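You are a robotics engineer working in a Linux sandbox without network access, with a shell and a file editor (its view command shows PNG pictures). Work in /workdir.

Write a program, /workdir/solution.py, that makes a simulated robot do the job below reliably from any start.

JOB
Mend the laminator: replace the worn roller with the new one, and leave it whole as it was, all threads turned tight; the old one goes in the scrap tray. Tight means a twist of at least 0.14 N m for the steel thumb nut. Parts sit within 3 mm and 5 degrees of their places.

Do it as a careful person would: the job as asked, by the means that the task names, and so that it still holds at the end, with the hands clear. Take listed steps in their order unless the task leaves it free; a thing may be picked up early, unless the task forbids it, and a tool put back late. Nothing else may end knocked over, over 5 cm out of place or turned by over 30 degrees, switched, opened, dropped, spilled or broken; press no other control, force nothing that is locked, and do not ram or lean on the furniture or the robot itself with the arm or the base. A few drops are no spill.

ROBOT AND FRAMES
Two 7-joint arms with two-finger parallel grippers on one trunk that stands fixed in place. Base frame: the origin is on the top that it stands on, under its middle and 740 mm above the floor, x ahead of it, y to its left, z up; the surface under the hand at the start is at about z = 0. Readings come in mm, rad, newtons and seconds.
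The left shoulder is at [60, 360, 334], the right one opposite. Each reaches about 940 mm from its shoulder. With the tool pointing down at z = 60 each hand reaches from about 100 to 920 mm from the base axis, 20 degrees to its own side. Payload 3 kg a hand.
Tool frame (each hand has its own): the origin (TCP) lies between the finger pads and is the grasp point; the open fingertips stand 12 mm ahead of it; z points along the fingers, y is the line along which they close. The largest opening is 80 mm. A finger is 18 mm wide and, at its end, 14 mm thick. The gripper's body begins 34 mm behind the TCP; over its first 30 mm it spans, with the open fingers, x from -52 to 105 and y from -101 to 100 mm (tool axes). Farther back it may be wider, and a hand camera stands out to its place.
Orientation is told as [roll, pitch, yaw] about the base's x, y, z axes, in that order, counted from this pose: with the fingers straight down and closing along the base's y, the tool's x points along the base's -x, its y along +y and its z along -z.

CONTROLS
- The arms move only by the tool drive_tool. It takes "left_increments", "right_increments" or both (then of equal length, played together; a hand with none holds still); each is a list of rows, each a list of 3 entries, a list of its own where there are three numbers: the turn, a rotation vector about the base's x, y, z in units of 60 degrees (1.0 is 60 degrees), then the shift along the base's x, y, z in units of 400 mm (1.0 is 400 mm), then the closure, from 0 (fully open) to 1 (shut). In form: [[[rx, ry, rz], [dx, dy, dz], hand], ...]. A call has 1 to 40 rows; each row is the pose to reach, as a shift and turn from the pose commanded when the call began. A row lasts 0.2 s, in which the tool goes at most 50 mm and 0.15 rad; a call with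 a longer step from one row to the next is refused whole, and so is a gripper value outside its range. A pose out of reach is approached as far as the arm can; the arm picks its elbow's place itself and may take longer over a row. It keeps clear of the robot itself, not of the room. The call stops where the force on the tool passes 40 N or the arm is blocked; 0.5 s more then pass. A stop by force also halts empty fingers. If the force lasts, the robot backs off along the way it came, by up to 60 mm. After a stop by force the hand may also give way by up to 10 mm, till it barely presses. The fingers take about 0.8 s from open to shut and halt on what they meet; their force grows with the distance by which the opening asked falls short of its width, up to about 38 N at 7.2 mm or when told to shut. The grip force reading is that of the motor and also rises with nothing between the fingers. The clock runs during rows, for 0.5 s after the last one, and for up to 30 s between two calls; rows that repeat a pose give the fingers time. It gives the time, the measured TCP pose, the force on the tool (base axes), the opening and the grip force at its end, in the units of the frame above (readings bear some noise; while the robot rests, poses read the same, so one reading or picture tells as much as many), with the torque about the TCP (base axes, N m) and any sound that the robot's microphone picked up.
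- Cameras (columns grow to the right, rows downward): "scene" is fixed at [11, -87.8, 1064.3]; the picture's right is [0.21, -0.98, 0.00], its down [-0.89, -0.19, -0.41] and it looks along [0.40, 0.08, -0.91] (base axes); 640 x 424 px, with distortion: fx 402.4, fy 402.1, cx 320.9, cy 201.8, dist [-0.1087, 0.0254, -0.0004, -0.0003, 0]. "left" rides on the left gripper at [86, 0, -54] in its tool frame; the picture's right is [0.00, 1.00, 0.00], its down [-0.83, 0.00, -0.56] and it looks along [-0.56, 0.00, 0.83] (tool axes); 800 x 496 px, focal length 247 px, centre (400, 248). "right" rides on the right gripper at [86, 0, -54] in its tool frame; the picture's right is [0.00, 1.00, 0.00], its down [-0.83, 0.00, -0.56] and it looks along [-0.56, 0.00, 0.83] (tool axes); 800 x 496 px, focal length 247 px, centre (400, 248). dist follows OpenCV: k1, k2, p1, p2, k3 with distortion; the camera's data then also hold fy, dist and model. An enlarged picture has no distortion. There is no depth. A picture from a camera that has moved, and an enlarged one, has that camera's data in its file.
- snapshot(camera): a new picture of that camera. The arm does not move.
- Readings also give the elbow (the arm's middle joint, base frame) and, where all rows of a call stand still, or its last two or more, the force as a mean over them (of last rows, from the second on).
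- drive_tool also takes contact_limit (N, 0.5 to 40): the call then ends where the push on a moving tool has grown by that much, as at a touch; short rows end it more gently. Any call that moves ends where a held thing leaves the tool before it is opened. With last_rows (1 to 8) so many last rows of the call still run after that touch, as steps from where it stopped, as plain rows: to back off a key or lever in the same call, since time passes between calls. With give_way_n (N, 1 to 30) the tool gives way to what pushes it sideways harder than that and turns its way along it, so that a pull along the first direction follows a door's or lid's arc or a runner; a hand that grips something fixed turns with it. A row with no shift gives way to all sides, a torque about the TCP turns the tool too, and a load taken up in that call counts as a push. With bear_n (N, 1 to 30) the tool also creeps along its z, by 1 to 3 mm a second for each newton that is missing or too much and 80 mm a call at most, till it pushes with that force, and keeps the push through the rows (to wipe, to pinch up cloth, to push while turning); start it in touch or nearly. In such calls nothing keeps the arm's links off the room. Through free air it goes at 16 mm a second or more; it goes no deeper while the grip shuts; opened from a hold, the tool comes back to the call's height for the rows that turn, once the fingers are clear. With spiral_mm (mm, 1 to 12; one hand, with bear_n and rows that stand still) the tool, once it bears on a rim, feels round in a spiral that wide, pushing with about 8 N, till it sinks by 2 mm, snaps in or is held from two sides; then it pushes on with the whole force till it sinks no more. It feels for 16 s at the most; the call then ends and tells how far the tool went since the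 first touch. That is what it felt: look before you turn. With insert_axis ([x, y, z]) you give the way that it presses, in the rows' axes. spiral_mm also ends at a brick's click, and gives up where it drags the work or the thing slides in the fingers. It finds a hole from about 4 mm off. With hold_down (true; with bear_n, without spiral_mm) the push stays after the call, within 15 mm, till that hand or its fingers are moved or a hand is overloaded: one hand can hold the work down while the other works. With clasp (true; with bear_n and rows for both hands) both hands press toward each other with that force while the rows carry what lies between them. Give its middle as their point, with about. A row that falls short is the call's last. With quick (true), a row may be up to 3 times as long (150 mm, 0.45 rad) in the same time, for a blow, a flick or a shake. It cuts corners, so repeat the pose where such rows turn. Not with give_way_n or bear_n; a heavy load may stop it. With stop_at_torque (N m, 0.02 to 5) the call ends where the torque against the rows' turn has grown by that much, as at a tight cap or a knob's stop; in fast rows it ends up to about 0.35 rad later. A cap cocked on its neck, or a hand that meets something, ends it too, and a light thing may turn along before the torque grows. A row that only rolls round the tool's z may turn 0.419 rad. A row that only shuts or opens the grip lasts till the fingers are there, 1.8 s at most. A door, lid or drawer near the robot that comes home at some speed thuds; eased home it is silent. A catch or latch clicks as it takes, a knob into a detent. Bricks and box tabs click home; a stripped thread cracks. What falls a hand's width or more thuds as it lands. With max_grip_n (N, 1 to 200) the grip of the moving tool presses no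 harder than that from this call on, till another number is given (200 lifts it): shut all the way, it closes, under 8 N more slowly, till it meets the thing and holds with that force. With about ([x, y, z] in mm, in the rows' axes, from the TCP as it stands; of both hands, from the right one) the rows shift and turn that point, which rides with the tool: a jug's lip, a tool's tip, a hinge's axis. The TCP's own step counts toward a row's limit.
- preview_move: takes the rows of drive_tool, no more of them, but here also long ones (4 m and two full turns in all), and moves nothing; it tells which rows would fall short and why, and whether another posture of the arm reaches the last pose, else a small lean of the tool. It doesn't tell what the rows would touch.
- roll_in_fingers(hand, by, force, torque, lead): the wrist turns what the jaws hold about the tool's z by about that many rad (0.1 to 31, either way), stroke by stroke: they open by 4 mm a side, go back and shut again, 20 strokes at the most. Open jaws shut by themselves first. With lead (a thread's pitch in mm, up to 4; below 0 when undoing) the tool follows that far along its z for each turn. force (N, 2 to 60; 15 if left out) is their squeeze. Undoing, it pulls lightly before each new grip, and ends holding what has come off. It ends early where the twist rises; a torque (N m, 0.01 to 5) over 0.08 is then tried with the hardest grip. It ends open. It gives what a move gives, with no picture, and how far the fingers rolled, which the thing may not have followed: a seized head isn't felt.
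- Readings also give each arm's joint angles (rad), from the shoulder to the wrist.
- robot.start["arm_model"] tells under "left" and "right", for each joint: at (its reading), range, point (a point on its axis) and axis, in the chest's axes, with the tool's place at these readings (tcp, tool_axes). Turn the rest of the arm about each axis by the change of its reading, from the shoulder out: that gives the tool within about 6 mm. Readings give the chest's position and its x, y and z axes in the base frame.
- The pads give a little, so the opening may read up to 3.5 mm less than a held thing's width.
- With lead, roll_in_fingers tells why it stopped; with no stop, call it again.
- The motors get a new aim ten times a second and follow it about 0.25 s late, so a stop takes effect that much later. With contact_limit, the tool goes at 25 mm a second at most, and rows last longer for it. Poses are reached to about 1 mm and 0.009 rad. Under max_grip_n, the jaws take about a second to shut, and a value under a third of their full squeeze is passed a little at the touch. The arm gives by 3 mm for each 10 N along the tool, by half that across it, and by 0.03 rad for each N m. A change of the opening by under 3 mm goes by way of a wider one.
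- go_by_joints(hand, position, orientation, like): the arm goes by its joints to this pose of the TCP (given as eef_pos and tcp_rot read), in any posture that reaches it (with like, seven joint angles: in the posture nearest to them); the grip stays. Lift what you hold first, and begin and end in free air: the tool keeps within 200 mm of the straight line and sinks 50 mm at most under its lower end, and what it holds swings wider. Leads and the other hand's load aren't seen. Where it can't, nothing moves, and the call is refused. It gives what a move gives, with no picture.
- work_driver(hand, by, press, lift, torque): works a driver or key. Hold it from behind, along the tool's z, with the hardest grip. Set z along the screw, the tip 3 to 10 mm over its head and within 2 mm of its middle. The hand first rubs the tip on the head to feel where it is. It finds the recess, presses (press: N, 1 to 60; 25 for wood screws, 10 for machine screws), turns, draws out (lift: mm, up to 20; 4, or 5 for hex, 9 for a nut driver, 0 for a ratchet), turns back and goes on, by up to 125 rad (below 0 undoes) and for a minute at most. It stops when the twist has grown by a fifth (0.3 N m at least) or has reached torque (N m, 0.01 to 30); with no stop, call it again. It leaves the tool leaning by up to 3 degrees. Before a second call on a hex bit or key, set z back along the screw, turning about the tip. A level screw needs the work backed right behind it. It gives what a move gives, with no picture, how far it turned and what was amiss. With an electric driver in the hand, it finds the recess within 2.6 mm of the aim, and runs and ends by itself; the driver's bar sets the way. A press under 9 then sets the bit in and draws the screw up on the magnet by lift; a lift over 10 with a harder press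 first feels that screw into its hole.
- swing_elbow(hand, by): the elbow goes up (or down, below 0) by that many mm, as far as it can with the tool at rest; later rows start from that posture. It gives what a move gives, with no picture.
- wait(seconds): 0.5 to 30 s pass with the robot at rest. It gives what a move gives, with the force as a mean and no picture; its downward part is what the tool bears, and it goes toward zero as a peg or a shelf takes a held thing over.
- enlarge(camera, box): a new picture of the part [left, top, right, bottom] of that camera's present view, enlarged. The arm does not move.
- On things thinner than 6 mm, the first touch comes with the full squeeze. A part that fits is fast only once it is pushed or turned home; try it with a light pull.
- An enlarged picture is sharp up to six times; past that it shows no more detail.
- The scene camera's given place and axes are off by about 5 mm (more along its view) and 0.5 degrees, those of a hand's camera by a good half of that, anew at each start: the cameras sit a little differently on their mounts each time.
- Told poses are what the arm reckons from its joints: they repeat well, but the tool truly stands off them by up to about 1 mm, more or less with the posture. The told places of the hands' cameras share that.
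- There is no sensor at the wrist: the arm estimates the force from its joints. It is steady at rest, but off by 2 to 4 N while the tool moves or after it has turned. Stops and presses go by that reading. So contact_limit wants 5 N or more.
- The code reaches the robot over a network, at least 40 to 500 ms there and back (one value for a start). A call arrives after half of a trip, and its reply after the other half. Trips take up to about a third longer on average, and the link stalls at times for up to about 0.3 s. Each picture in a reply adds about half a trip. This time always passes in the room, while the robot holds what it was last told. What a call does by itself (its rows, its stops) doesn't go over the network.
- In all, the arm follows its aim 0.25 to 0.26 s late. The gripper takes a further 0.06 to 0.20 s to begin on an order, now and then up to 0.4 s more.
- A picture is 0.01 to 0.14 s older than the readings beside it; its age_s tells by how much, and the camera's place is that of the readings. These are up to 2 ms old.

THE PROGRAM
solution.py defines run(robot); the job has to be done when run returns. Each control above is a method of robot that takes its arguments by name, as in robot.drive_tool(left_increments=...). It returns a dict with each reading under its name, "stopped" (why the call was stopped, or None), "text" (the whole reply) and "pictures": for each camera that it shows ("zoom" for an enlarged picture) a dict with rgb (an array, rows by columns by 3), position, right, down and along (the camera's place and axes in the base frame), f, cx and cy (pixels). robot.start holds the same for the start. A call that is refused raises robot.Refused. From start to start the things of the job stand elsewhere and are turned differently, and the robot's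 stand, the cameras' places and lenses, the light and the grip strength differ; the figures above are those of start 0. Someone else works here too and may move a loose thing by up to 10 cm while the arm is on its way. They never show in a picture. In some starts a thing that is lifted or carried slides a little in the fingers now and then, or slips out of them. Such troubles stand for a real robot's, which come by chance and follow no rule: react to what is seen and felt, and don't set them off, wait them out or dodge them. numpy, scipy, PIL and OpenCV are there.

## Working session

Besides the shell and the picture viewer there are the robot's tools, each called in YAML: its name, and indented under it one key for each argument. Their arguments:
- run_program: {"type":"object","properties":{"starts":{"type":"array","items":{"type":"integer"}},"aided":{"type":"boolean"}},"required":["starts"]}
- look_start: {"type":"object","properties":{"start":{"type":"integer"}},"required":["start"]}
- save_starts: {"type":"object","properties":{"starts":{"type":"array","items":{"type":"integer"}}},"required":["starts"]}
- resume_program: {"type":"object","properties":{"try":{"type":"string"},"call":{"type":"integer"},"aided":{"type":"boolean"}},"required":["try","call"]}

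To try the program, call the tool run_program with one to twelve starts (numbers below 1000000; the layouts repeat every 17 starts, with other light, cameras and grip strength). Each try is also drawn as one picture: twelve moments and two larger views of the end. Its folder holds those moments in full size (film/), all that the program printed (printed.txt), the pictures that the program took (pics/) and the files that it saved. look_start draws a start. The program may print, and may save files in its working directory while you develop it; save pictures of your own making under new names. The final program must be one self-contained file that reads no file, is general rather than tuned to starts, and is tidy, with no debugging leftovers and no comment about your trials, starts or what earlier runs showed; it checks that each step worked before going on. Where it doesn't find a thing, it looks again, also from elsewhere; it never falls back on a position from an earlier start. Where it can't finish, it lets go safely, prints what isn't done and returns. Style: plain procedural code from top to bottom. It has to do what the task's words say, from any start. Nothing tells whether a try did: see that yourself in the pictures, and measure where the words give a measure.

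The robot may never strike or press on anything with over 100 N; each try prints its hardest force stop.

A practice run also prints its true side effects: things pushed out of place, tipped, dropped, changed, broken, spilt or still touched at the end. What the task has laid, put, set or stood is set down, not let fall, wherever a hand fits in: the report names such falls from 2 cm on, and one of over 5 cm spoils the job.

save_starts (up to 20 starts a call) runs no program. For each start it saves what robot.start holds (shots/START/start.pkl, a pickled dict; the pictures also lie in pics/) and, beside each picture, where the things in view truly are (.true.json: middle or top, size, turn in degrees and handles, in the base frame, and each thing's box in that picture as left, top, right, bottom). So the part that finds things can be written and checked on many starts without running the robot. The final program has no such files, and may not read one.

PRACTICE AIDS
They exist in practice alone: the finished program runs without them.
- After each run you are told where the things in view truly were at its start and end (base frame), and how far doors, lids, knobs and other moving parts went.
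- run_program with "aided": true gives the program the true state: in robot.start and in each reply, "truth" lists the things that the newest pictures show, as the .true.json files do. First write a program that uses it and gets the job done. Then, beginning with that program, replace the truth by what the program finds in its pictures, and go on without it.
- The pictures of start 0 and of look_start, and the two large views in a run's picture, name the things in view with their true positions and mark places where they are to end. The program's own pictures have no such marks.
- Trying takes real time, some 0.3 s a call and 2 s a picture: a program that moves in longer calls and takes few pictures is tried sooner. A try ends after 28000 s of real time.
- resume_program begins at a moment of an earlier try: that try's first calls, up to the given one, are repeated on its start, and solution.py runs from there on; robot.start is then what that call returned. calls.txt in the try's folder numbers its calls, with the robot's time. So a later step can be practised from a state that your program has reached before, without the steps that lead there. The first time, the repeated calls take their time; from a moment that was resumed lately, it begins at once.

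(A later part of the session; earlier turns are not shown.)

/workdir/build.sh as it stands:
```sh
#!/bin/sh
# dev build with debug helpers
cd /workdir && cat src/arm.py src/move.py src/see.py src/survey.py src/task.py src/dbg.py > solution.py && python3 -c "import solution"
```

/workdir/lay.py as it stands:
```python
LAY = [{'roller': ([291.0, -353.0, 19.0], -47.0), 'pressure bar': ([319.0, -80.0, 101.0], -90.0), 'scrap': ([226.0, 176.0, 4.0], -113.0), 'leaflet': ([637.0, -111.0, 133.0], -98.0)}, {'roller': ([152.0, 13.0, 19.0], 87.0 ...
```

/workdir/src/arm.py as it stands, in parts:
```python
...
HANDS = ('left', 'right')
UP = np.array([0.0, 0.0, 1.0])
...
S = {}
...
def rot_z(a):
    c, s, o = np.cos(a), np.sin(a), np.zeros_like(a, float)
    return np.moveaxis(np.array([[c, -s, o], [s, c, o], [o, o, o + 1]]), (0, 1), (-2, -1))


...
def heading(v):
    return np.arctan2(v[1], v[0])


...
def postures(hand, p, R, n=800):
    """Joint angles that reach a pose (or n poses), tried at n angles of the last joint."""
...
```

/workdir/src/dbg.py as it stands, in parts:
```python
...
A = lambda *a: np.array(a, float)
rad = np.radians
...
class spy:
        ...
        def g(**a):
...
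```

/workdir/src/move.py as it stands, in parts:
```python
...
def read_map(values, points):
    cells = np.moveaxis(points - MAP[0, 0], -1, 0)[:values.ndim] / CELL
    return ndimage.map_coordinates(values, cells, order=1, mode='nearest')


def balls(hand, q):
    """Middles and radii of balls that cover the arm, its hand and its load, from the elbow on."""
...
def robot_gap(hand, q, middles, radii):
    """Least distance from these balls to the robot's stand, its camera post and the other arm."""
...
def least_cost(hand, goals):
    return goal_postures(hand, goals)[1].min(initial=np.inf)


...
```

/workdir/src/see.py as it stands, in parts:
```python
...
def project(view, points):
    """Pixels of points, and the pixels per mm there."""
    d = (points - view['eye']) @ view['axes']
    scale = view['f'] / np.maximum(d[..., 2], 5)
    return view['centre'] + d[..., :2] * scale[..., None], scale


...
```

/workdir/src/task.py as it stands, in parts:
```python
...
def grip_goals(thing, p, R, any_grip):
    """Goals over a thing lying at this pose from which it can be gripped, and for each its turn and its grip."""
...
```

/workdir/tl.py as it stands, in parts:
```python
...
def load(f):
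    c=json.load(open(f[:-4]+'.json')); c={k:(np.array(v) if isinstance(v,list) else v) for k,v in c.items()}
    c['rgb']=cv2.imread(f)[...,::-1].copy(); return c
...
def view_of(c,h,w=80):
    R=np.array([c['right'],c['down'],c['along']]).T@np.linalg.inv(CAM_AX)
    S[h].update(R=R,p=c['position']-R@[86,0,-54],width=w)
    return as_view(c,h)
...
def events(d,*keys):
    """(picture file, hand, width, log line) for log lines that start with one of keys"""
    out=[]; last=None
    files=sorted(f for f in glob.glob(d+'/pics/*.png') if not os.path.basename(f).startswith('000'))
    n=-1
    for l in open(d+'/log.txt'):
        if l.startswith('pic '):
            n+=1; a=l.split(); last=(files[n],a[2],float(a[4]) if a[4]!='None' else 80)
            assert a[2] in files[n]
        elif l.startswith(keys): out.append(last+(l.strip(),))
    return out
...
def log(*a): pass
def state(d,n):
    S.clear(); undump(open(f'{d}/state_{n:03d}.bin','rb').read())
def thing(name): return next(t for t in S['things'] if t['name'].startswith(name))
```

```bash
cd /workdir && ./build.sh && cat > t35.py <<'E'
from tl import *
def why(d,n=None):
    l=[l.split() for l in open(d+'/log.txt') if l.startswith('BRING')]; l=l[-1] if n is None else next(x for x in l if int(x[1])==n)
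    state(d,int(l[1])); S['blocked']=[]; t=thing(l[2]); k=t['kind']; F=S['frame']
    print('==',d[5:],t['name'],t['p'].round(),k.get('quarters'),'yaw %.0f pitch %.0f'%(np.degrees(heading(t['R'][:,0])),np.degrees(np.arcsin(t['R'][2,0]))),'rel',(t['p']-F['p'])[:2].round(),'leaflet gap %.0f'%read_map(S['surroundings'],t['p'][None])[0])
    goals,used=grip_goals(t,t['p'],t['R'],True)
    for (hv,ax,tcp,c),(yaw,grip) in sorted(zip(goals,used),key=lambda g:g[0][3])[:3]:
        out=[]
        for h in HANDS:
            q=postures(h,hv,ax,400); q=q[q[:,3]<2.89]
            if len(q):
                m,r=balls(h,q); g=read_map(S['room'],m)-r; rg=robot_gap(h,q,m,r); i=np.minimum(g.min(1),rg).argmax()
                out.append('%s n%d room %.0f(b%d) robot %.0f cost %.0f'%(h[0],len(q),g[i].min(),g[i].argmin(),rg[i],least_cost(h,[(hv,ax,tcp,c)])))
            else: out.append(h[0]+' none')
        print('   ',grip,'dir %.0f'%np.degrees(heading(-ax[:,0])),'c %.0f'%c,*out)
    print('    goals',len(goals))
if __name__=='__main__':
    for d in sorted(glob.glob(sys.argv[1])):
        if 'Done' not in open(d+'/printed.txt').read(): why(d)
E
python3 t35.py 'runs/028_start*'
```

```text
== 028_start0 first nut [543.  -8.  15.] 1 yaw 62 pitch 0 rel [224.  71.] leaflet gap 1
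    goals 0
== 028_start10 first nut [465. -49.   9.] 0 yaw 90 pitch 0 rel [146.  81.] leaflet gap 17
    goals 0
== 028_start11 second nut [ 390. -238.    9.] 0 yaw 90 pitch 0 rel [  71. -108.] leaflet gap 106
    (0, 8, -0.25, 0) dir 180 c 22 l n33 room 61(b11) robot 60 cost 25 r n59 room 61(b11) robot 121 cost 25
    (0, 8, -0.55, 0) dir 150 c 54 l n27 room 57(b18) robot 40 cost inf r n68 room 57(b18) robot 143 cost 57
    (0, 8, -0.55, 0) dir 120 c 55 l n7 room 45(b18) robot 42 cost inf r n63 room 45(b18) robot 121 cost 59
    goals 3
== 028_start12 bar [ 425. -224.    7.] None yaw 97 pitch 0 rel [106.   6.] leaflet gap 49
    goals 0
== 028_start13 new roller [387. -54.  18.] None yaw -85 pitch 1 rel [67. 76.] leaflet gap 41
    goals 0
== 028_start14 second nut [ 127. -284.    9.] 2 yaw 90 pitch 0 rel [-192. -154.] leaflet gap 257
    (2.5, 8.5, -0.6, 0) dir 90 c 0 l n26 room 86(b15) robot -99 cost inf r none
    (2.5, 8.5, -0.6, 0) dir 120 c 0 l n28 room 59(b15) robot -105 cost inf r none
    (2.5, 8.5, -0.6, 0) dir 150 c 0 l n35 room 66(b15) robot -73 cost inf r n17 room 66(b15) robot -50 cost inf
    goals 72
== 028_start3 new roller [ 483. -141.   19.] None yaw 79 pitch -0 rel [163. -10.] leaflet gap 13
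    goals 0
== 028_start4 bar [ 172. -167.    7.] None yaw 97 pitch 0 rel [-96.  12.] leaflet gap 168
    goals 0
== 028_start5 second nut [ 411. -235.    8.] 0 yaw 90 pitch 0 rel [  92. -105.] leaflet gap 37
    goals 0
== 028_start6 bar [245. -15.   7.] None yaw 87 pitch -0 rel [-73. -35.] leaflet gap 173
    (102, 9, -0.4, 0) dir 87 c 51 l n30 room 49(b19) robot 64 cost 54 r n67 room 49(b19) robot 58 cost inf
    (-102, 9, 0.45, 0) dir -93 c 53 l n49 room 49(b18) robot 64 cost 55 r n73 room 49(b18) robot 61 cost inf
    goals 2
== 028_start7 second nut [363.  70.  15.] 1 yaw 178 pitch 0 rel [44. 99.] leaflet gap 55
    goals 0
== 028_start9 first nut [ 382. -159.    8.] 0 yaw -172 pitch 23 rel [63. 71.] leaflet gap 154
    (0, 8, 0.6, 0) dir -69 c 35 l n34 room 58(b19) robot 72 cost 45 r n61 room 58(b19) robot 176 cost 37
    (0, 8, -0.25, 0) dir 153 c 36 l n33 room 60(b18) robot 83 cost 39 r n69 room 60(b18) robot 150 cost 39
    (0, 6.5, 0, 0) dir -172 c 39 l n36 room 56(b19) robot 117 cost 41 r n63 room 56(b19) robot 147 cost 45
    goals 9
```

```bash
cd /workdir && ls *.py *.sh | tr '\n' ' '; cat > t36.py <<'E'
from tl import *
ims=[]
for s in (10,5,7):
    d=f'runs/028_start{s}'; n=int([l for l in open(d+'/log.txt') if l.startswith('BRING')][0].split()[1]); state(d,n)
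    ev=events(d,'BRING'); files=sorted(f for f in glob.glob(d+'/pics/*.png') if not os.path.basename(f).startswith('000'))
    i=files.index(ev[0][0]); row=[]
    c0,yaw=LAY[s]['leaflet']; R=rot_z(rad(yaw+90)); p=A(*c0)*[1,1,0]
    for h,f in zip(HANDS,files[i+1:i+3]):
        c=load(f); v=view_of(c,h); im=cv2.resize(c['rgb'][...,::-1],None,fx=2,fy=2,interpolation=cv2.INTER_CUBIC)
        for dep,col in ((96,(0,255,0)),(134,(0,0,255))):
            C=A([-96.5,-210,0],[-96.5,210,0],[dep-96.5,210,265],[dep-96.5,-210,265]); u=((project(v,p+C@R.T)[0]+.5)*2-.5).round().astype(np.int32)
            cv2.polylines(im,[u],True,col,1,cv2.LINE_AA)
        C=A([-96.5,-210,0],[-96.5,210,0],[96.5,210,0],[96.5,-210,0]); u=((project(v,p+C@R.T)[0]+.5)*2-.5).round().astype(np.int32); cv2.polylines(im,[u],True,(255,0,255),1,cv2.LINE_AA)
        m=(project(v,p+100*UP)[0]*2).astype(int); x0=np.clip(m[0]-400,0,800); y0=np.clip(m[1]-250,0,492)
        row.append(im[y0:y0+500,x0:x0+800])
    ims.append(np.hstack(row))
cv2.imwrite('m.png',np.vstack(ims))
E
python3 t36.py
```

```text
build.sh kin.py lay.py lib0.py m0.py mont.py nutset.py solution.py sub.py t1.py t10.py t11.py t12.py t13.py t14.py t15.py t16.py t17.py t18.py t19.py t2.py t20.py t21.py t22.py t23.py t24.py t25.py t26.py t27.py t28.py t29.py t3.py t30.py t31.py t32.py t33.py t34.py t35.py t4.py t5.py t6.py t7.py t8.py t9.py tl.py Traceback (most recent call last):
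  File "/workdir/t36.py", line 5, in <module>
    ev=events(d,'BRING'); files=sorted(f for f in glob.glob(d+'/pics/*.png') if not os.path.basename(f).startswith('000'))
  File "/workdir/tl.py", line 51, in events
    assert a[2] in files[n]
           ^^^^^^^^^^^^^^^^
AssertionError
```

View /workdir/m.png

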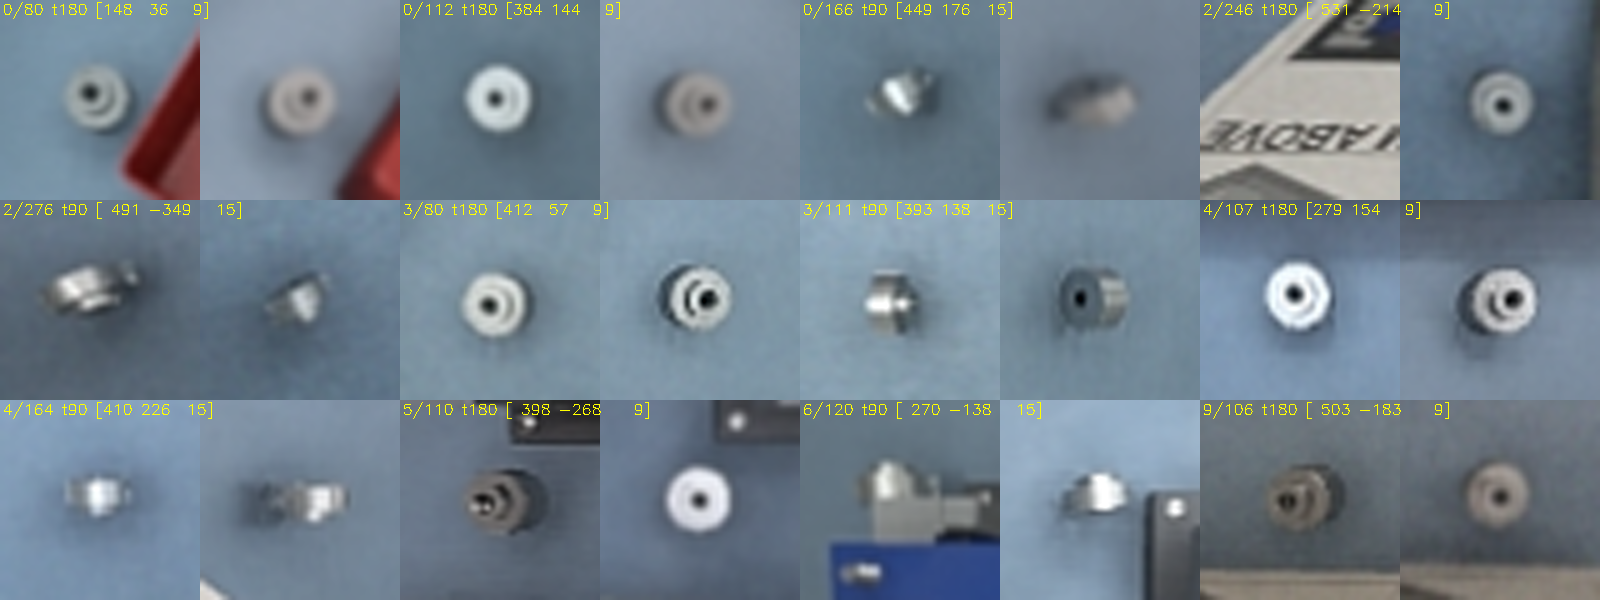

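```bash
cd /workdir && cat >> tl.py <<'E'
def pics(d): return sorted((f for f in glob.glob(d+'/pics/*.png') if not os.path.basename(f).startswith('000')),key=lambda f:int(os.path.basename(f).split('_')[0]))
def brings(d): return [l.split() for l in open(d+'/log.txt') if l.startswith('BRING')]
def parked(d,n):
    """the two parked pictures that follow BRING n"""
    k=0
    for l in open(d+'/log.txt'):
        k+=l.startswith('pic ')
        if l.startswith('BRING %d '%n): return [load(f) for f in pics(d)[k:k+2]]
E
sed -i "s/^    files=sorted(f for f in glob.glob(d+'\/pics\/\*.png') if not os.path.basename(f).startswith('000'))/    files=pics(d)/" tl.py; sed -i "s/^        files=sorted(f.*/        files=pics(d)/" nutset.py
python3 - <<'E'
s=open('/workdir/t36.py').read()
a=s.index("    ev=events"); b=s.index("    c0,yaw")
s=s[:a]+"    row=[]\n"+s[b:]
s=s.replace("for h,f in zip(HANDS,files[i+1:i+3]):","for h,c in zip(HANDS,parked(d,n)):").replace("c=load(f); ","")
open('/workdir/t36.py','w').write(s)
E
python3 t36.py
```

```text
(no output)
```

View /workdir/m.png

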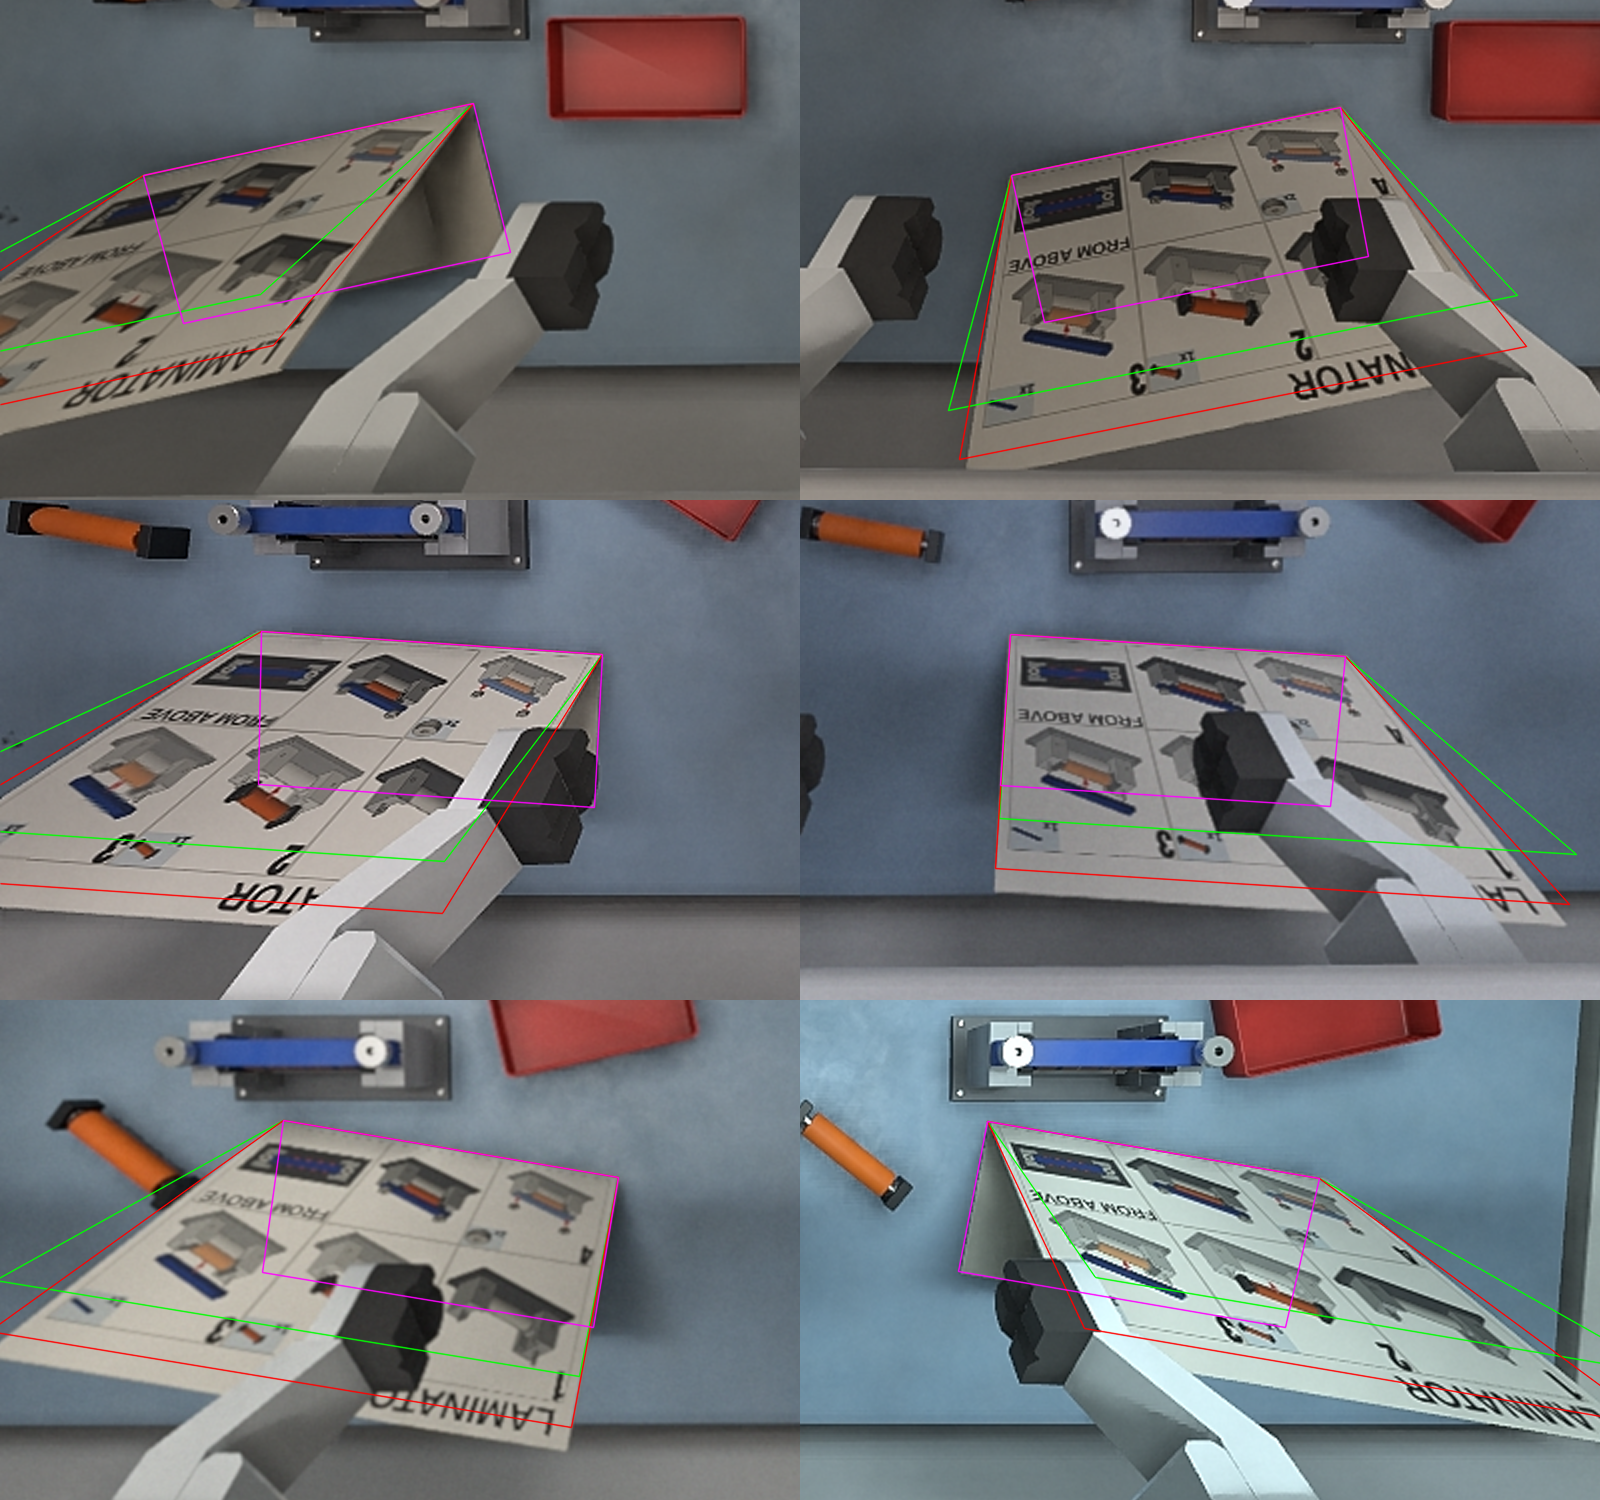

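```bash
cd /workdir && for s in 9 11 3; do echo == $s; grep -B2 "TROUBLE the fingers did not get down" runs/028_start$s/log.txt | grep "^glide" | sed 's/stopped in row.*hand)://; s/{.*}//' | cut -c1-170 | tail -5; done; grep "TROUBLE the fingers" runs/028_start9/log.txt | tail -1 | tr ';' '\n' | grep steel; grep "TROUBLE the fingers" runs/028_start3/log.txt | tail -1 | cut -c1-120; echo; grep -A60 "CHAOS top second" runs/028_start7/log.txt | grep "^glimpse\|^level\|^odd\|^no spot" | sed 's/|T.*//; s/second nut//' | head -24; echo; grep -B6 -m1 "TROUBLE the right arm found no" runs/028_start7/log.txt | cut -c1-200;  grep -B7 -m1 "TROUBLE the left hand fell short" runs/028_start13/log.txt | cut -c1-220
```

```text
== 9
glide left [ 384.97 -160.54   14.26] -> [ 385.4 -160.3   21.4] F [-0.9  1.3  0.6] w 47.7 [ 0.88  0.78  0.06  1.75  0.41  0.86 -2.37]   the force on the tool changed by as
glide right [ 382.75 -160.72   15.56] -> [ 382.9 -160.4   22.5] F [3.2 0.1 1.3] w 47.7 [ 0.35  0.49  0.12  2.31  0.17  0.97 -2.96]   the force on the tool changed by as m
glide right [ 385.49 -159.3    15.62] -> [ 386.2 -158.8   27.1] F [3.  1.6 2.5] w 47.7 [0.2  0.52 0.11 2.33 0.66 1.05 0.75]   the force on the tool changed by as much as 
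glide left [ 385.09 -158.85   15.8 ] -> [ 386.4 -159.    22.1] F [-1.4 -2.7  0.8] w 47.7 [ 0.78  0.91  0.14  1.52  0.36  1.2  -2.87]   the force on the tool changed by as
glide left [ 384.65 -159.3    14.35] -> [ 385.4 -159.2   21.9] F [ 2.5 -0.4  0.9] w 47.7 [ 0.85  0.78  0.09  1.75  0.39  0.86 -2.88]   the force on the tool changed by as
== 11
glide right [ 388.71 -239.11   16.5 ] -> [ 388.7 -239.2   32.2] F [ 0.3 -1.  -0.3] w 47.8 [ 0.2   0.27  0.13  2.69  0.12  0.43 -2.94]   the force on the tool changed by a
glide left [ 387.97 -239.23   16.5 ] -> [ 388.3 -239.9   32. ] F [-1.2 -0.8  0.8] w 48.1 [ 0.96  0.9   0.08  1.48  0.19  0.91 -2.26]   the force on the tool changed by as
glide right [ 388.8 -239.2   16.5] -> [ 388.6 -240.    32.9] F [-0.9 -0.6  1.8] w 47.8 [ 0.21  0.27  0.12  2.69  0.13  0.42 -2.93]   the force on the tool changed by as m
glide right [ 388.49 -239.01   16.5 ] -> [ 388.5 -239.    23.6] F [-0.6  2.4  1.4] w 47.8 [ 0.22  0.36  0.02  2.54  0.55  0.73 -2.88]   the force on the tool changed by a
glide right [ 388.21 -238.98   16.5 ] -> [ 388.2 -239.1   27.2] F [-0.4 -1.  -1.1] w 47.8 [-0.01  0.32  0.22  2.64  0.93  0.57 -2.77]   the force on the tool changed by a
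== 3
glide right [ 253.88 -383.14   22.  ] -> [ 253.9 -383.    75.6] F [-0.7  0.   1.4] w 50.0 [-0.93  0.3   0.94  2.76  2.6  -0.39 -2.28]  None ["row 3 (row 3: the arm would 
glide right [ 252.99 -383.04   21.99] -> [ 253.4 -382.6   41.6] F [-1.8  1.4  2.4] w 50.0 [-0.36  0.24  0.16  2.79  0.06  0.91  0.07]   the force on the tool changed by a
 steel  [384, -159, 11] y-82.0 t19 z[-3.0, 25.0]
 steel  [418, 112, 9] y-165.0 t0 z[0.0, 17.0]
TROUBLE the fingers did not get down round the new roller |T roller [254, -383, 19] y162.0 t0 z[0.0, 38.0]; pressu [512,

glimpse tray left score 0.99 [261.33 277.33  17.5 ] 104.0
glimpse new roller left score 0.97 [ 426.67 -280.     19.  ] 52.0
glimpse first nut left score 0.93 [432.  416.    8.5] 0.0
level  support 0.64 1 [336.34 -62.77  15.  ] 6.4 
odd  support 0.55 1 [327.08 -34.64 -50.49] [-21.7   0. ]
glimpse  left score 0.61 [  48.   -498.67    8.5 ] 0.0
level  support 0.20 0 [  54.46 -497.94    8.5 ] 89.9 
odd  support 0.55 1 [  79.68 -443.73   56.78] [159.5   0. ]
glimpse  right score 0.57 [349.33 610.67   8.5 ] 0.0
level  support 0.11 1 [346.88 605.88  15.  ] 100.7 
odd  support 0.64 0 [349.37 713.78 -53.85] [-86.5  32.3]
glimpse  right score 0.76 [349.33 -42.67 116.5 ] 0.0
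level  support 0.58 1 [333.72  19.57  15.  ] 2.0 
odd  support 0.59 1 [332.16 -18.82  82.52] [-8.8  0. ]
glimpse  left score 0.73 [349.33  -2.67 116.5 ] 0.0
level  support 0.62 1 [337.62 -74.92  15.  ] 173.7 
odd  support 0.71 1 [ 327.86 -195.83 -208.17] [-0.9  0. ]
glimpse  left score 0.59 [ 386.67 -362.67    8.5 ] 0.0
level  support 0.60 1 [ 375.61 -341.99   15.  ] 1.4 
odd  support 0.61 1 [ 376.64 -389.87  -26.71] [1. 0.]
glimpse  right score 0.49 [-56.   106.67   8.5 ] 0.0
level  support 0.34 1 [-54.97  89.25  15.  ] -129.2 
odd  support 0.44 1 [-53.64 116.11   0.87] [ -0.6 -34.5]
glimpse  right score 0.55 [378.67 610.67   8.5 ] 0.0

glide right [318.97  68.88 129.63] -> [318.4  69.  129.7] F [-0.4  0.7 -2.1] w 47.8 [-0.16  0.55  1.15  2.34 -0.8   0.73 -3.5 ] {} None [] 232.7
roll right [318.8  67.8 137.7] 28.9 -9.425 it has come off its thread and is still held 278.1
glide right None -> [318.7  67.8 137.5] F [-1.95  1.88 -3.09] w 28.7 [-0.21  0.56  1.2   2.35 -0.81  0.75 -3.5 ] {'max_grip_n': 200} None [] 279.0
glide right [318.7  67.8 145.5] -> [318.9  67.6 146.3] F [ 2.3 -3.2 -1. ] w 28.6 [-0.24  0.55  1.24  2.35 -0.79  0.76 -3.51] {'contact_limit': 15} None [] 280.1
glide right [318.7  67.8 174. ] -> [318.2  67.8 173.7] F [ 0.4  0.3 -0.7] w 28.6 [-0.36  0.59  1.38  2.34 -0.81  0.86 -3.49] {} None [] 281.6
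pic 72 scene w None
TROUBLE the right arm found no clear way |T roller [434, -286, 19] y51.0 t0 z[0.0, 38.0]; pressu [319, -30, 101] y-90.0 t0 z[94.0, 108.0]; steel  [318, 68, 165] y-54.0 t0 z[156.0, 174.0]; steel  [319,
roll left [ 321.1 -226.3  137.1] 45.2 -15.202 None 649.6
pic 111 left w None
on stud support 0.97 [ 0.02 -0.75  7.94] [ 1.53  1.52 20.6 ] |T steel  [487, 280, 9] y-136.0 t0 z[0.0, 17.0]; steel  [319, -228, 124] y17.0 t0 z[116.0, 133.0]
glide left [ 319.57 -227.82  130.94] -> [ 319.7 -228.3  130.5] F [-0.1  1.5 -3.9] w 48.2 [ 1.24  0.54 -0.09  1.85  0.06  0.75  2.06] {} None [] 651.5
glide left None -> [ 319.7 -228.2  130.5] F [-0.34  1.58 -3.8 ] w 29.0 [ 1.24  0.54 -0.09  1.85  0.06  0.75  2.06] {'max_grip_n': 200} None [] 652.6
glide left [ 319.7 -228.2  138.5] -> [ 319.7 -228.2  130.4] F [-0.5 -1.7  0.7] w 29.0 [ 1.28  0.55 -0.13  1.85  0.09  0.75  2.04] {'contact_limit': 15} stopped in row 2 (left hand): the force on the tool changed by as mu
pic 115 scene w None
TROUBLE the left hand fell short: stopped in row 2 (left hand): the force on the tool changed by as much as was asked; the commanded pose now lies on the row's line, as far along as the tool got |T roller [382, -363, 19]
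```

```bash
cd /workdir; wc -l src/*.py; cat build.sh; cat src/arm.py src/move.py
```

```text
  138 src/arm.py
   82 src/dbg.py
  175 src/move.py
  226 src/see.py
  295 src/survey.py
  483 src/task.py
 1399 total
#!/bin/sh
# dev build with debug helpers
cd /workdir && cat src/arm.py src/move.py src/see.py src/survey.py src/task.py src/dbg.py > solution.py && python3 -c "import solution"
from itertools import chain

import cv2
import numpy as np
from scipy import ndimage
from scipy.optimize import least_squares
from scipy.sparse import csr_matrix
from scipy.sparse.csgraph import dijkstra
from scipy.spatial import cKDTree
from scipy.spatial.distance import cdist
from scipy.spatial.transform import Rotation as Rot

HANDS = ('left', 'right')
UP = np.array([0.0, 0.0, 1.0])
DOWN = np.diag([-1.0, 1.0, -1.0])
RNG = np.random.default_rng(1)

# The arm's links (mm); balls that cover the forearm [share of its length, shift to the side, radius], and balls
# that cover the hand [x, y, z, radius] in its tool frame.
UPPER = np.array([82.5, 0.0, 316.0])
FORE = np.array([-82.5, 0.0, 384.0])
HAND = np.array([-88.0, 0.0, 207.0])
ARM_BALLS = np.array([[0, 0, 75], [0.25, 0, 65], [0.5, 20, 60], [0.75, 75, 52], [1, 80, 60], [1, 0, 62]])
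HAND_BALLS = np.array([[0, 0, -240, 48], [0, 0, -180, 50], [0, 0, -120, 50], [-20, 0, -64, 32], [45, 0, -64, 30],
                       [84, 0, -58, 24], [0, 36, -64, 33], [0, -36, -64, 33], [0, 76, -62, 32], [0, -76, -62, 32],
                       [0, 74, -88, 31], [0, -74, -88, 31], [0, 46, -6, 18], [0, -46, -6, 18]], float)
JOINT_WEIGHT = np.array([1, 1, 1, 1, 0.8, 0.8, 0.4])

# The map of the bench: cells of CELL mm, rows along x and columns along y. Loose things are about LOW mm high.
CELL, LOW = 8.0, 32.0
MAP_X, MAP_Y = np.meshgrid(np.arange(-120, 900, CELL), np.arange(-1000, 900, CELL), indexing='ij')
MAP = np.stack([MAP_X, MAP_Y, 0 * MAP_X], -1)
POST_FOOT = np.maximum(104 * ((np.abs(MAP_Y) <= 32) & (MAP_X <= 72)), 56 * (np.hypot(MAP_X, MAP_Y) < 52))

# All that is known so far: the arms' state, the map and where the things are.
S = {}


class Trouble(Exception):
    """A step did not work."""


# ---------------------------------------------------------------- geometry and the arms

def rot_y(a):
    c, s, o = np.cos(a), np.sin(a), np.zeros_like(a, float)
    return np.moveaxis(np.array([[c, o, s], [o, o + 1, o], [-s, o, c]]), (0, 1), (-2, -1))


def rot_z(a):
    c, s, o = np.cos(a), np.sin(a), np.zeros_like(a, float)
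    return np.moveaxis(np.array([[c, -s, o], [s, c, o], [o, o, o + 1]]), (0, 1), (-2, -1))


def turn(vector):
    return Rot.from_rotvec(vector).as_matrix()


def turn_of(R):
    return Rot.from_matrix(R).as_rotvec()


def norm(v):
    return np.linalg.norm(v, axis=-1)


def heading(v):
    return np.arctan2(v[1], v[0])


def level(R):
    return rot_z(heading(R[:, 0]))


def tool_axes(yaw, lean=0.0, tilt=0.0):
    """The tool pointing down, its camera on the side opposite to yaw and raised by lean, and tilted sideways."""
    return rot_z(yaw) @ turn([tilt, 0, 0]) @ DOWN @ rot_y(lean)


def gap_to_segment(points, a, b):
    t = np.clip(((points - a) * (b - a)).sum(-1) / (((b - a) ** 2).sum(-1) + 1e-9), 0, 1)
    return norm(points - a - t[..., None] * (b - a))


def note(reply):
    """Keep the arms' readings from a reply."""
    for hand in HANDS:
        if hand + '_eef_pos' in reply:
            S[hand].update(p=np.array(reply[hand + '_eef_pos'], float), q=np.array(reply[hand + '_joint angles'], float),
                           R=Rot.from_euler('xyz', reply[hand + '_tcp_rot']).as_matrix() @ DOWN,
                           width=reply[hand + '_width'],
                           force=np.array(reply.get(hand + '_mean force', reply[hand + '_ft_force']), float))
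    return reply


def read_arms(start):
    for hand, model in start['arm_model'].items():
        side = np.sign(model['axis'][0][2])
        S[hand] = dict(shoulder=np.add(start['chest position'], model['point'][0]), range=np.array(model['range']).T,
                       signs=np.array([side, 1, side, 1, side, 1, side]), closure=0.0, holds=None,
                       mount=np.zeros(6), bench_tones=np.zeros(3, np.float32))
    note(start)


def forward(hand, q):
    """TCP, tool axes, elbow, wrist and the side to which the forearm bulges, for joint angles q."""
    a = np.moveaxis(q * S[hand]['signs'], -1, 0)
    R3 = rot_z(a[0]) @ rot_y(a[1]) @ rot_z(a[2])
    R4 = R3 @ rot_y(a[3])
    R6 = R4 @ rot_z(a[4]) @ rot_y(a[5])
    elbow = S[hand]['shoulder'] + R3 @ UPPER
    wrist = elbow + R4 @ FORE
    return wrist + R6 @ HAND, R6 @ rot_z(a[6]), elbow, wrist, R6[..., 1] * S[hand]['signs'][0]


def postures(hand, p, R, n=800):
    """Joint angles that reach a pose (or n poses), tried at n angles of the last joint."""
    arm = S[hand]
    a7 = np.linspace(*arm['range'][:, 6], n) * arm['signs'][6]
    swivel, flip = np.resize([1, 1, -1, -1], n), np.resize([1, -1], n)
    R6 = R @ rot_z(-a7)
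    d = p - R6 @ HAND - arm['shoulder']
    lu, lf = norm(UPPER), norm(FORE)
    with np.errstate(invalid='ignore'):
        a4 = (np.arccos((norm(d) ** 2 - lu ** 2 - lf ** 2) / (2 * lu * lf))
              + np.arcsin(UPPER[0] / lu) - np.arcsin(FORE[0] / lf))
        v = rot_y(-a4) @ UPPER + FORE
        dx, dz = (d * R6[:, :, 0]).sum(1), (d * R6[:, :, 2]).sum(1)
        a6 = np.arctan2(-dx, dz) + swivel * np.arccos(v[:, 2] / np.hypot(dx, dz))
    R5 = R6 @ rot_y(-a6)
    e = np.einsum('nij,ni->nj', R5, d) * np.sign(v[:, :1])
    a5 = -np.arctan2(e[:, 1], e[:, 0])
    R3 = R5 @ rot_z(-a5) @ rot_y(-a4)
    a1 = np.arctan2(flip * R3[:, 1, 2], flip * R3[:, 0, 2])
    a2 = flip * np.arccos(np.clip(R3[:, 2, 2], -1, 1))
    a3 = np.arctan2(flip * R3[:, 2, 1], -flip * R3[:, 2, 0])
    q = np.stack([a1, a2, a3, a4, a5, (a6 + 2) % (2 * np.pi) - 2, a7], 1) * arm['signs']
    return q[((q > arm['range'][0]) & (q < arm['range'][1])).all(1)]


# ---------------------------------------------------------------- planning and moving

def distances(heights):
    """From heights over the map, the distance to the nearest obstacle everywhere above it."""
    return CELL * ndimage.distance_transform_edt((np.arange(0, 800, CELL) > heights[..., None]) | (heights[..., None] == 0))


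def read_map(values, points):
    cells = np.moveaxis(points - MAP[0, 0], -1, 0)[:values.ndim] / CELL
    return ndimage.map_coordinates(values, cells, order=1, mode='nearest')


def balls(hand, q):
    """Middles and radii of balls that cover the arm, its hand and its load, from the elbow on."""
    p, R, elbow, wrist, side = forward(hand, q)
    own = HAND_BALLS if S[hand]['holds'] is None else np.r_[HAND_BALLS, S[hand]['load']]
    forearm = elbow[:, None] + ARM_BALLS[:, :2] @ np.stack([wrist - elbow, side], 1)
    middles = np.concatenate([forearm, p[:, None] + own[:, :3] @ R.transpose(0, 2, 1)], 1)
    return middles, np.r_[ARM_BALLS[:, 2], own[:, 3]]


def robot_gap(hand, q, middles, radii):
    """Least distance from these balls to the robot's stand, its camera post and the other arm."""
    other = HANDS[hand == 'left']
    own, far = S[hand]['shoulder'], S[other]['shoulder']
    axle = 65 * rot_z(q[:, 0] * S[hand]['signs'][0])[:, None, :, 1]
    theirs, their_radii = balls(other, S[other]['q'][None])
    rods = [(own * [1, 1, 0], own, 80), (own - axle, own + axle, 62), (far * [1, 1, 0], far, 90), (far, theirs[0, 0], 80),
            (far * [1, 1, 0], far * [1, 1, 0] + 110 * UP, 110), (0 * UP, np.array([-20, 0, 1000.0]), 30)]
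    fixed = np.min([gap_to_segment(middles[:, 2:], a, b) - r for a, b, r in rods], 0) - radii[2:]
    moving = (cdist(middles.reshape(-1, 3), theirs[0]) - their_radii).min(1).reshape(len(q), len(radii)) - radii - 10
    return np.minimum(fixed.min(1), moving.min(1))


def clearance(hand, q):
    middles, radii = balls(hand, q)
    room = np.minimum(read_map(S['room'], middles), middles[..., 2] - LOW) - radii
    return np.minimum(room.min(1), robot_gap(hand, q, middles, radii))


def awkwardness(hand, q):
    """A cost for postures near a joint's end or the robot itself, twisted, or with a low or wide elbow."""
    arm = S[hand]
    spare = np.minimum(q - arm['range'][0], arm['range'][1] - q)
    middles, radii = balls(hand, q)
    elbow = middles[:, 0]
    return (np.maximum(0, 1 - spare / [0.5, 0.4, 0.5, 0.25, 0.4, 0.3, 0.6]) ** 2 @ [4, 4, 4, 30, 4, 4, 6]
            + (np.maximum(0, 50 - robot_gap(hand, q, middles, radii)) / 25) ** 2 + 0.3 * q[:, 2] ** 2 + 0.1 * q[:, 4] ** 2
            + (np.maximum(0, 560 - elbow[:, 2]) / 80) ** 2
            + (np.maximum(0, np.abs(elbow[:, 1]) - abs(arm['shoulder'][1]) - 100) / 50) ** 2)


def straight_is_clear(hand, qa, qb):
    """Whether all joints can go evenly from qa to qb, with the tool near a straight line and about upright."""
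    q = np.linspace(qa, qb, 9 + int(np.abs(qb - qa).max() / 0.05))
    p, R = forward(hand, q)[:2]
    gap = clearance(hand, q)
    return (gap.min() > min(22, gap[0], gap[-1]) - 2 and R[:, 2, 2].max() < max(-0.88, R[0, 2, 2], R[-1, 2, 2]) + 0.02
            and gap_to_segment(p, p[0], p[-1]).max() < 80 and p[:, 2].min() > min(p[0, 2], p[-1, 2]) - 20)


def goal_postures(hand, goals):
    """Postures for goals (place, axes, place to go on to or None, cost), with their costs and goal numbers."""
    found = [np.zeros((0, 9))]
    for k, (p, R, onward, extra) in enumerate(goals):
        if extra > 60:
            continue
        q = postures(hand, p, R, 400)
        q = q[(q[:, 3] < 2.89) & (clearance(hand, q) > 4)]
        cost = awkwardness(hand, q) + extra
        if onward is not None:
            then = postures(hand, onward, R, 400)
            step = cdist(q * JOINT_WEIGHT, then * JOINT_WEIGHT, 'sqeuclidean')
            gap = (read_map(S['room'], balls(hand, then)[0][:, :len(ARM_BALLS)]) - ARM_BALLS[:, 2]).min(1)
            cost += (8 * step + awkwardness(hand, then) + (np.maximum(0, 35 - gap) / 5) ** 2).min(1, initial=np.inf)
        found.append(np.c_[q, cost, np.full(len(q), k)][cost < min(60, cost.min(initial=60) + 6)])
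    found = np.concatenate(found)
    return found[:, :7], found[:, 7], found[:, 8].astype(int)


def least_cost(hand, goals):
    return goal_postures(hand, goals)[1].min(initial=np.inf)


def find_way(hand, ends, end_costs):
    """The cheapest clear chain of postures from the present one to one of the ends, and that end's number."""
    places = np.r_[S[hand]['p'][None], forward(hand, ends)[0]]
    n = 30000
    p = RNG.uniform(places.min(0) - [130, 160, 0], places.max(0) + [160, 160, 90], (n, 3))
    q = postures(hand, p, turn(RNG.normal(0, 0.14, (n, 3))) @ tool_axes(RNG.uniform(-np.pi, np.pi, n)), n)
    q = q[(q[:, 3] < 2.85) & (clearance(hand, q) > 24)]
    q = q[awkwardness(hand, q) < 9]
    nodes = np.r_[S[hand]['q'][None], ends, q]
    toll = 1 + 0.2 * np.minimum(awkwardness(hand, nodes), 9)
    near = cKDTree(nodes[len(ends):] * JOINT_WEIGHT).query(nodes * JOINT_WEIGHT, min(24, len(q) + 1))[1] + len(ends)
    links = np.r_[np.c_[np.repeat(np.arange(len(nodes)), near.size // len(nodes)), near.ravel()],
                  np.c_[np.zeros(len(ends), int), 1 + np.arange(len(ends))]]
    a, b = np.unique(np.sort(links, 1), axis=0).T
    places = forward(hand, nodes)[0]
    length = 0.1 + norm((nodes[a] - nodes[b]) * JOINT_WEIGHT) * (toll[a] + toll[b]) / 2 + norm(places[a] - places[b]) / 300
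    usable, tried = np.ones(len(a), bool), set()
    for _ in range(600):
        graph = csr_matrix((length[usable], (a[usable], b[usable])), (len(nodes),) * 2)
        far, before = dijkstra(graph, directed=False, indices=0, return_predecessors=True)
        total = 0.5 * far[1:len(ends) + 1] + end_costs
        if not np.isfinite(total.min()):
            break
        path = [1 + total.argmin()]
        while path[0]:
            path.insert(0, before[path[0]])
        clear = True
        for i, j in {(min(pair), max(pair)) for pair in zip(path, path[1:])} - tried:
            tried.add((i, j))
            if not straight_is_clear(hand, nodes[i], nodes[j]):
                usable[(a == i) & (b == j)] = clear = False
        if clear:
            return list(nodes[path[1:]]), path[-1] - 1
    return [], None


def hops_along(hand, path):
    """Cut the path's needless corners, then divide it into short hops."""
    hops = [S[hand]['q']]
    while path:
        k = next((k for k in range(len(path) - 1, 0, -1) if straight_is_clear(hand, hops[-1], path[k])), 0)
        n = 1 + int(np.abs((path[k] - hops[-1]) * JOINT_WEIGHT).max() / 0.55)
        hops.extend(np.linspace(hops[-1], path[k], n + 1)[1:])
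        path = path[k + 1:]
    return hops[1:]


def travel(robot, hand, goals):
    """Go through free air to the best of several goals; gives the number of the one reached."""
    ends, costs, numbers = goal_postures(hand, goals)
    for _ in range(5 if len(ends) else 0):
        path, end = find_way(hand, ends, costs)
        hops, refusals = hops_along(hand, path), 0
        while hops and refusals < 3:
            p, R = forward(hand, hops[0])[:2]
            try:
                reply = note(robot.go_by_joints(hand=hand, position=p.tolist(), like=hops[0].tolist(),
                                                orientation=Rot.from_matrix(R @ DOWN).as_euler('xyz').tolist()))
            except robot.Refused:
                log('REFUSED', hand, S[hand]['q'], hops[0], robot.why)  # DEBUG
                refusals += 1
                hops.insert(0, (S[hand]['q'] + hops[0]) / 2)
                continue
            log('hop', hand, p, hops[0], 'dq %.2f' % np.abs(S[hand]['q'] - hops[0]).max(), reply['stopped'], reply['clock'])  # DEBUG
            if reply['stopped']:
                raise Trouble('the %s arm was stopped on its way: %s' % (hand, reply['stopped']))
            hops.pop(0)
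            if not hops:
                return numbers[end]
        if path:
            costs[numbers == numbers[end]] += 10
    raise Trouble('the %s arm found no clear way' % hand)


def glide(robot, hand, p=None, R=None, step=25.0, **options):
    """Go straight to a pose in rows of at most step mm; what is left out stays as it is."""
    arm = S[hand]
    shift = np.zeros(3) if p is None else p - arm['p']
    spin = np.zeros(3) if R is None else turn_of(R @ arm['R'].T)
    n = int(min(40, max(1, np.ceil(norm(shift) / step), np.ceil(norm(spin) / 0.12))))
    rows = [[(spin * k / n / (np.pi / 3)).tolist(), (shift * k / n / 400).tolist(), arm['closure']] for k in range(1, n + 1)]
    reply = note(robot.drive_tool(**{hand + '_increments': rows}, **options))
    log('glide', hand, p, '->', arm['p'], 'F', arm['force'], 'w', arm['width'], arm['q'], options, reply['stopped'], [v for k, v in reply.items() if 'reach' in k], reply['clock'])  # DEBUG
    return reply


def jaws(robot, hand, width, **options):
    S[hand]['closure'] = float(np.clip(1 - width / 80, 0, 1))
    return glide(robot, hand, **options)
```

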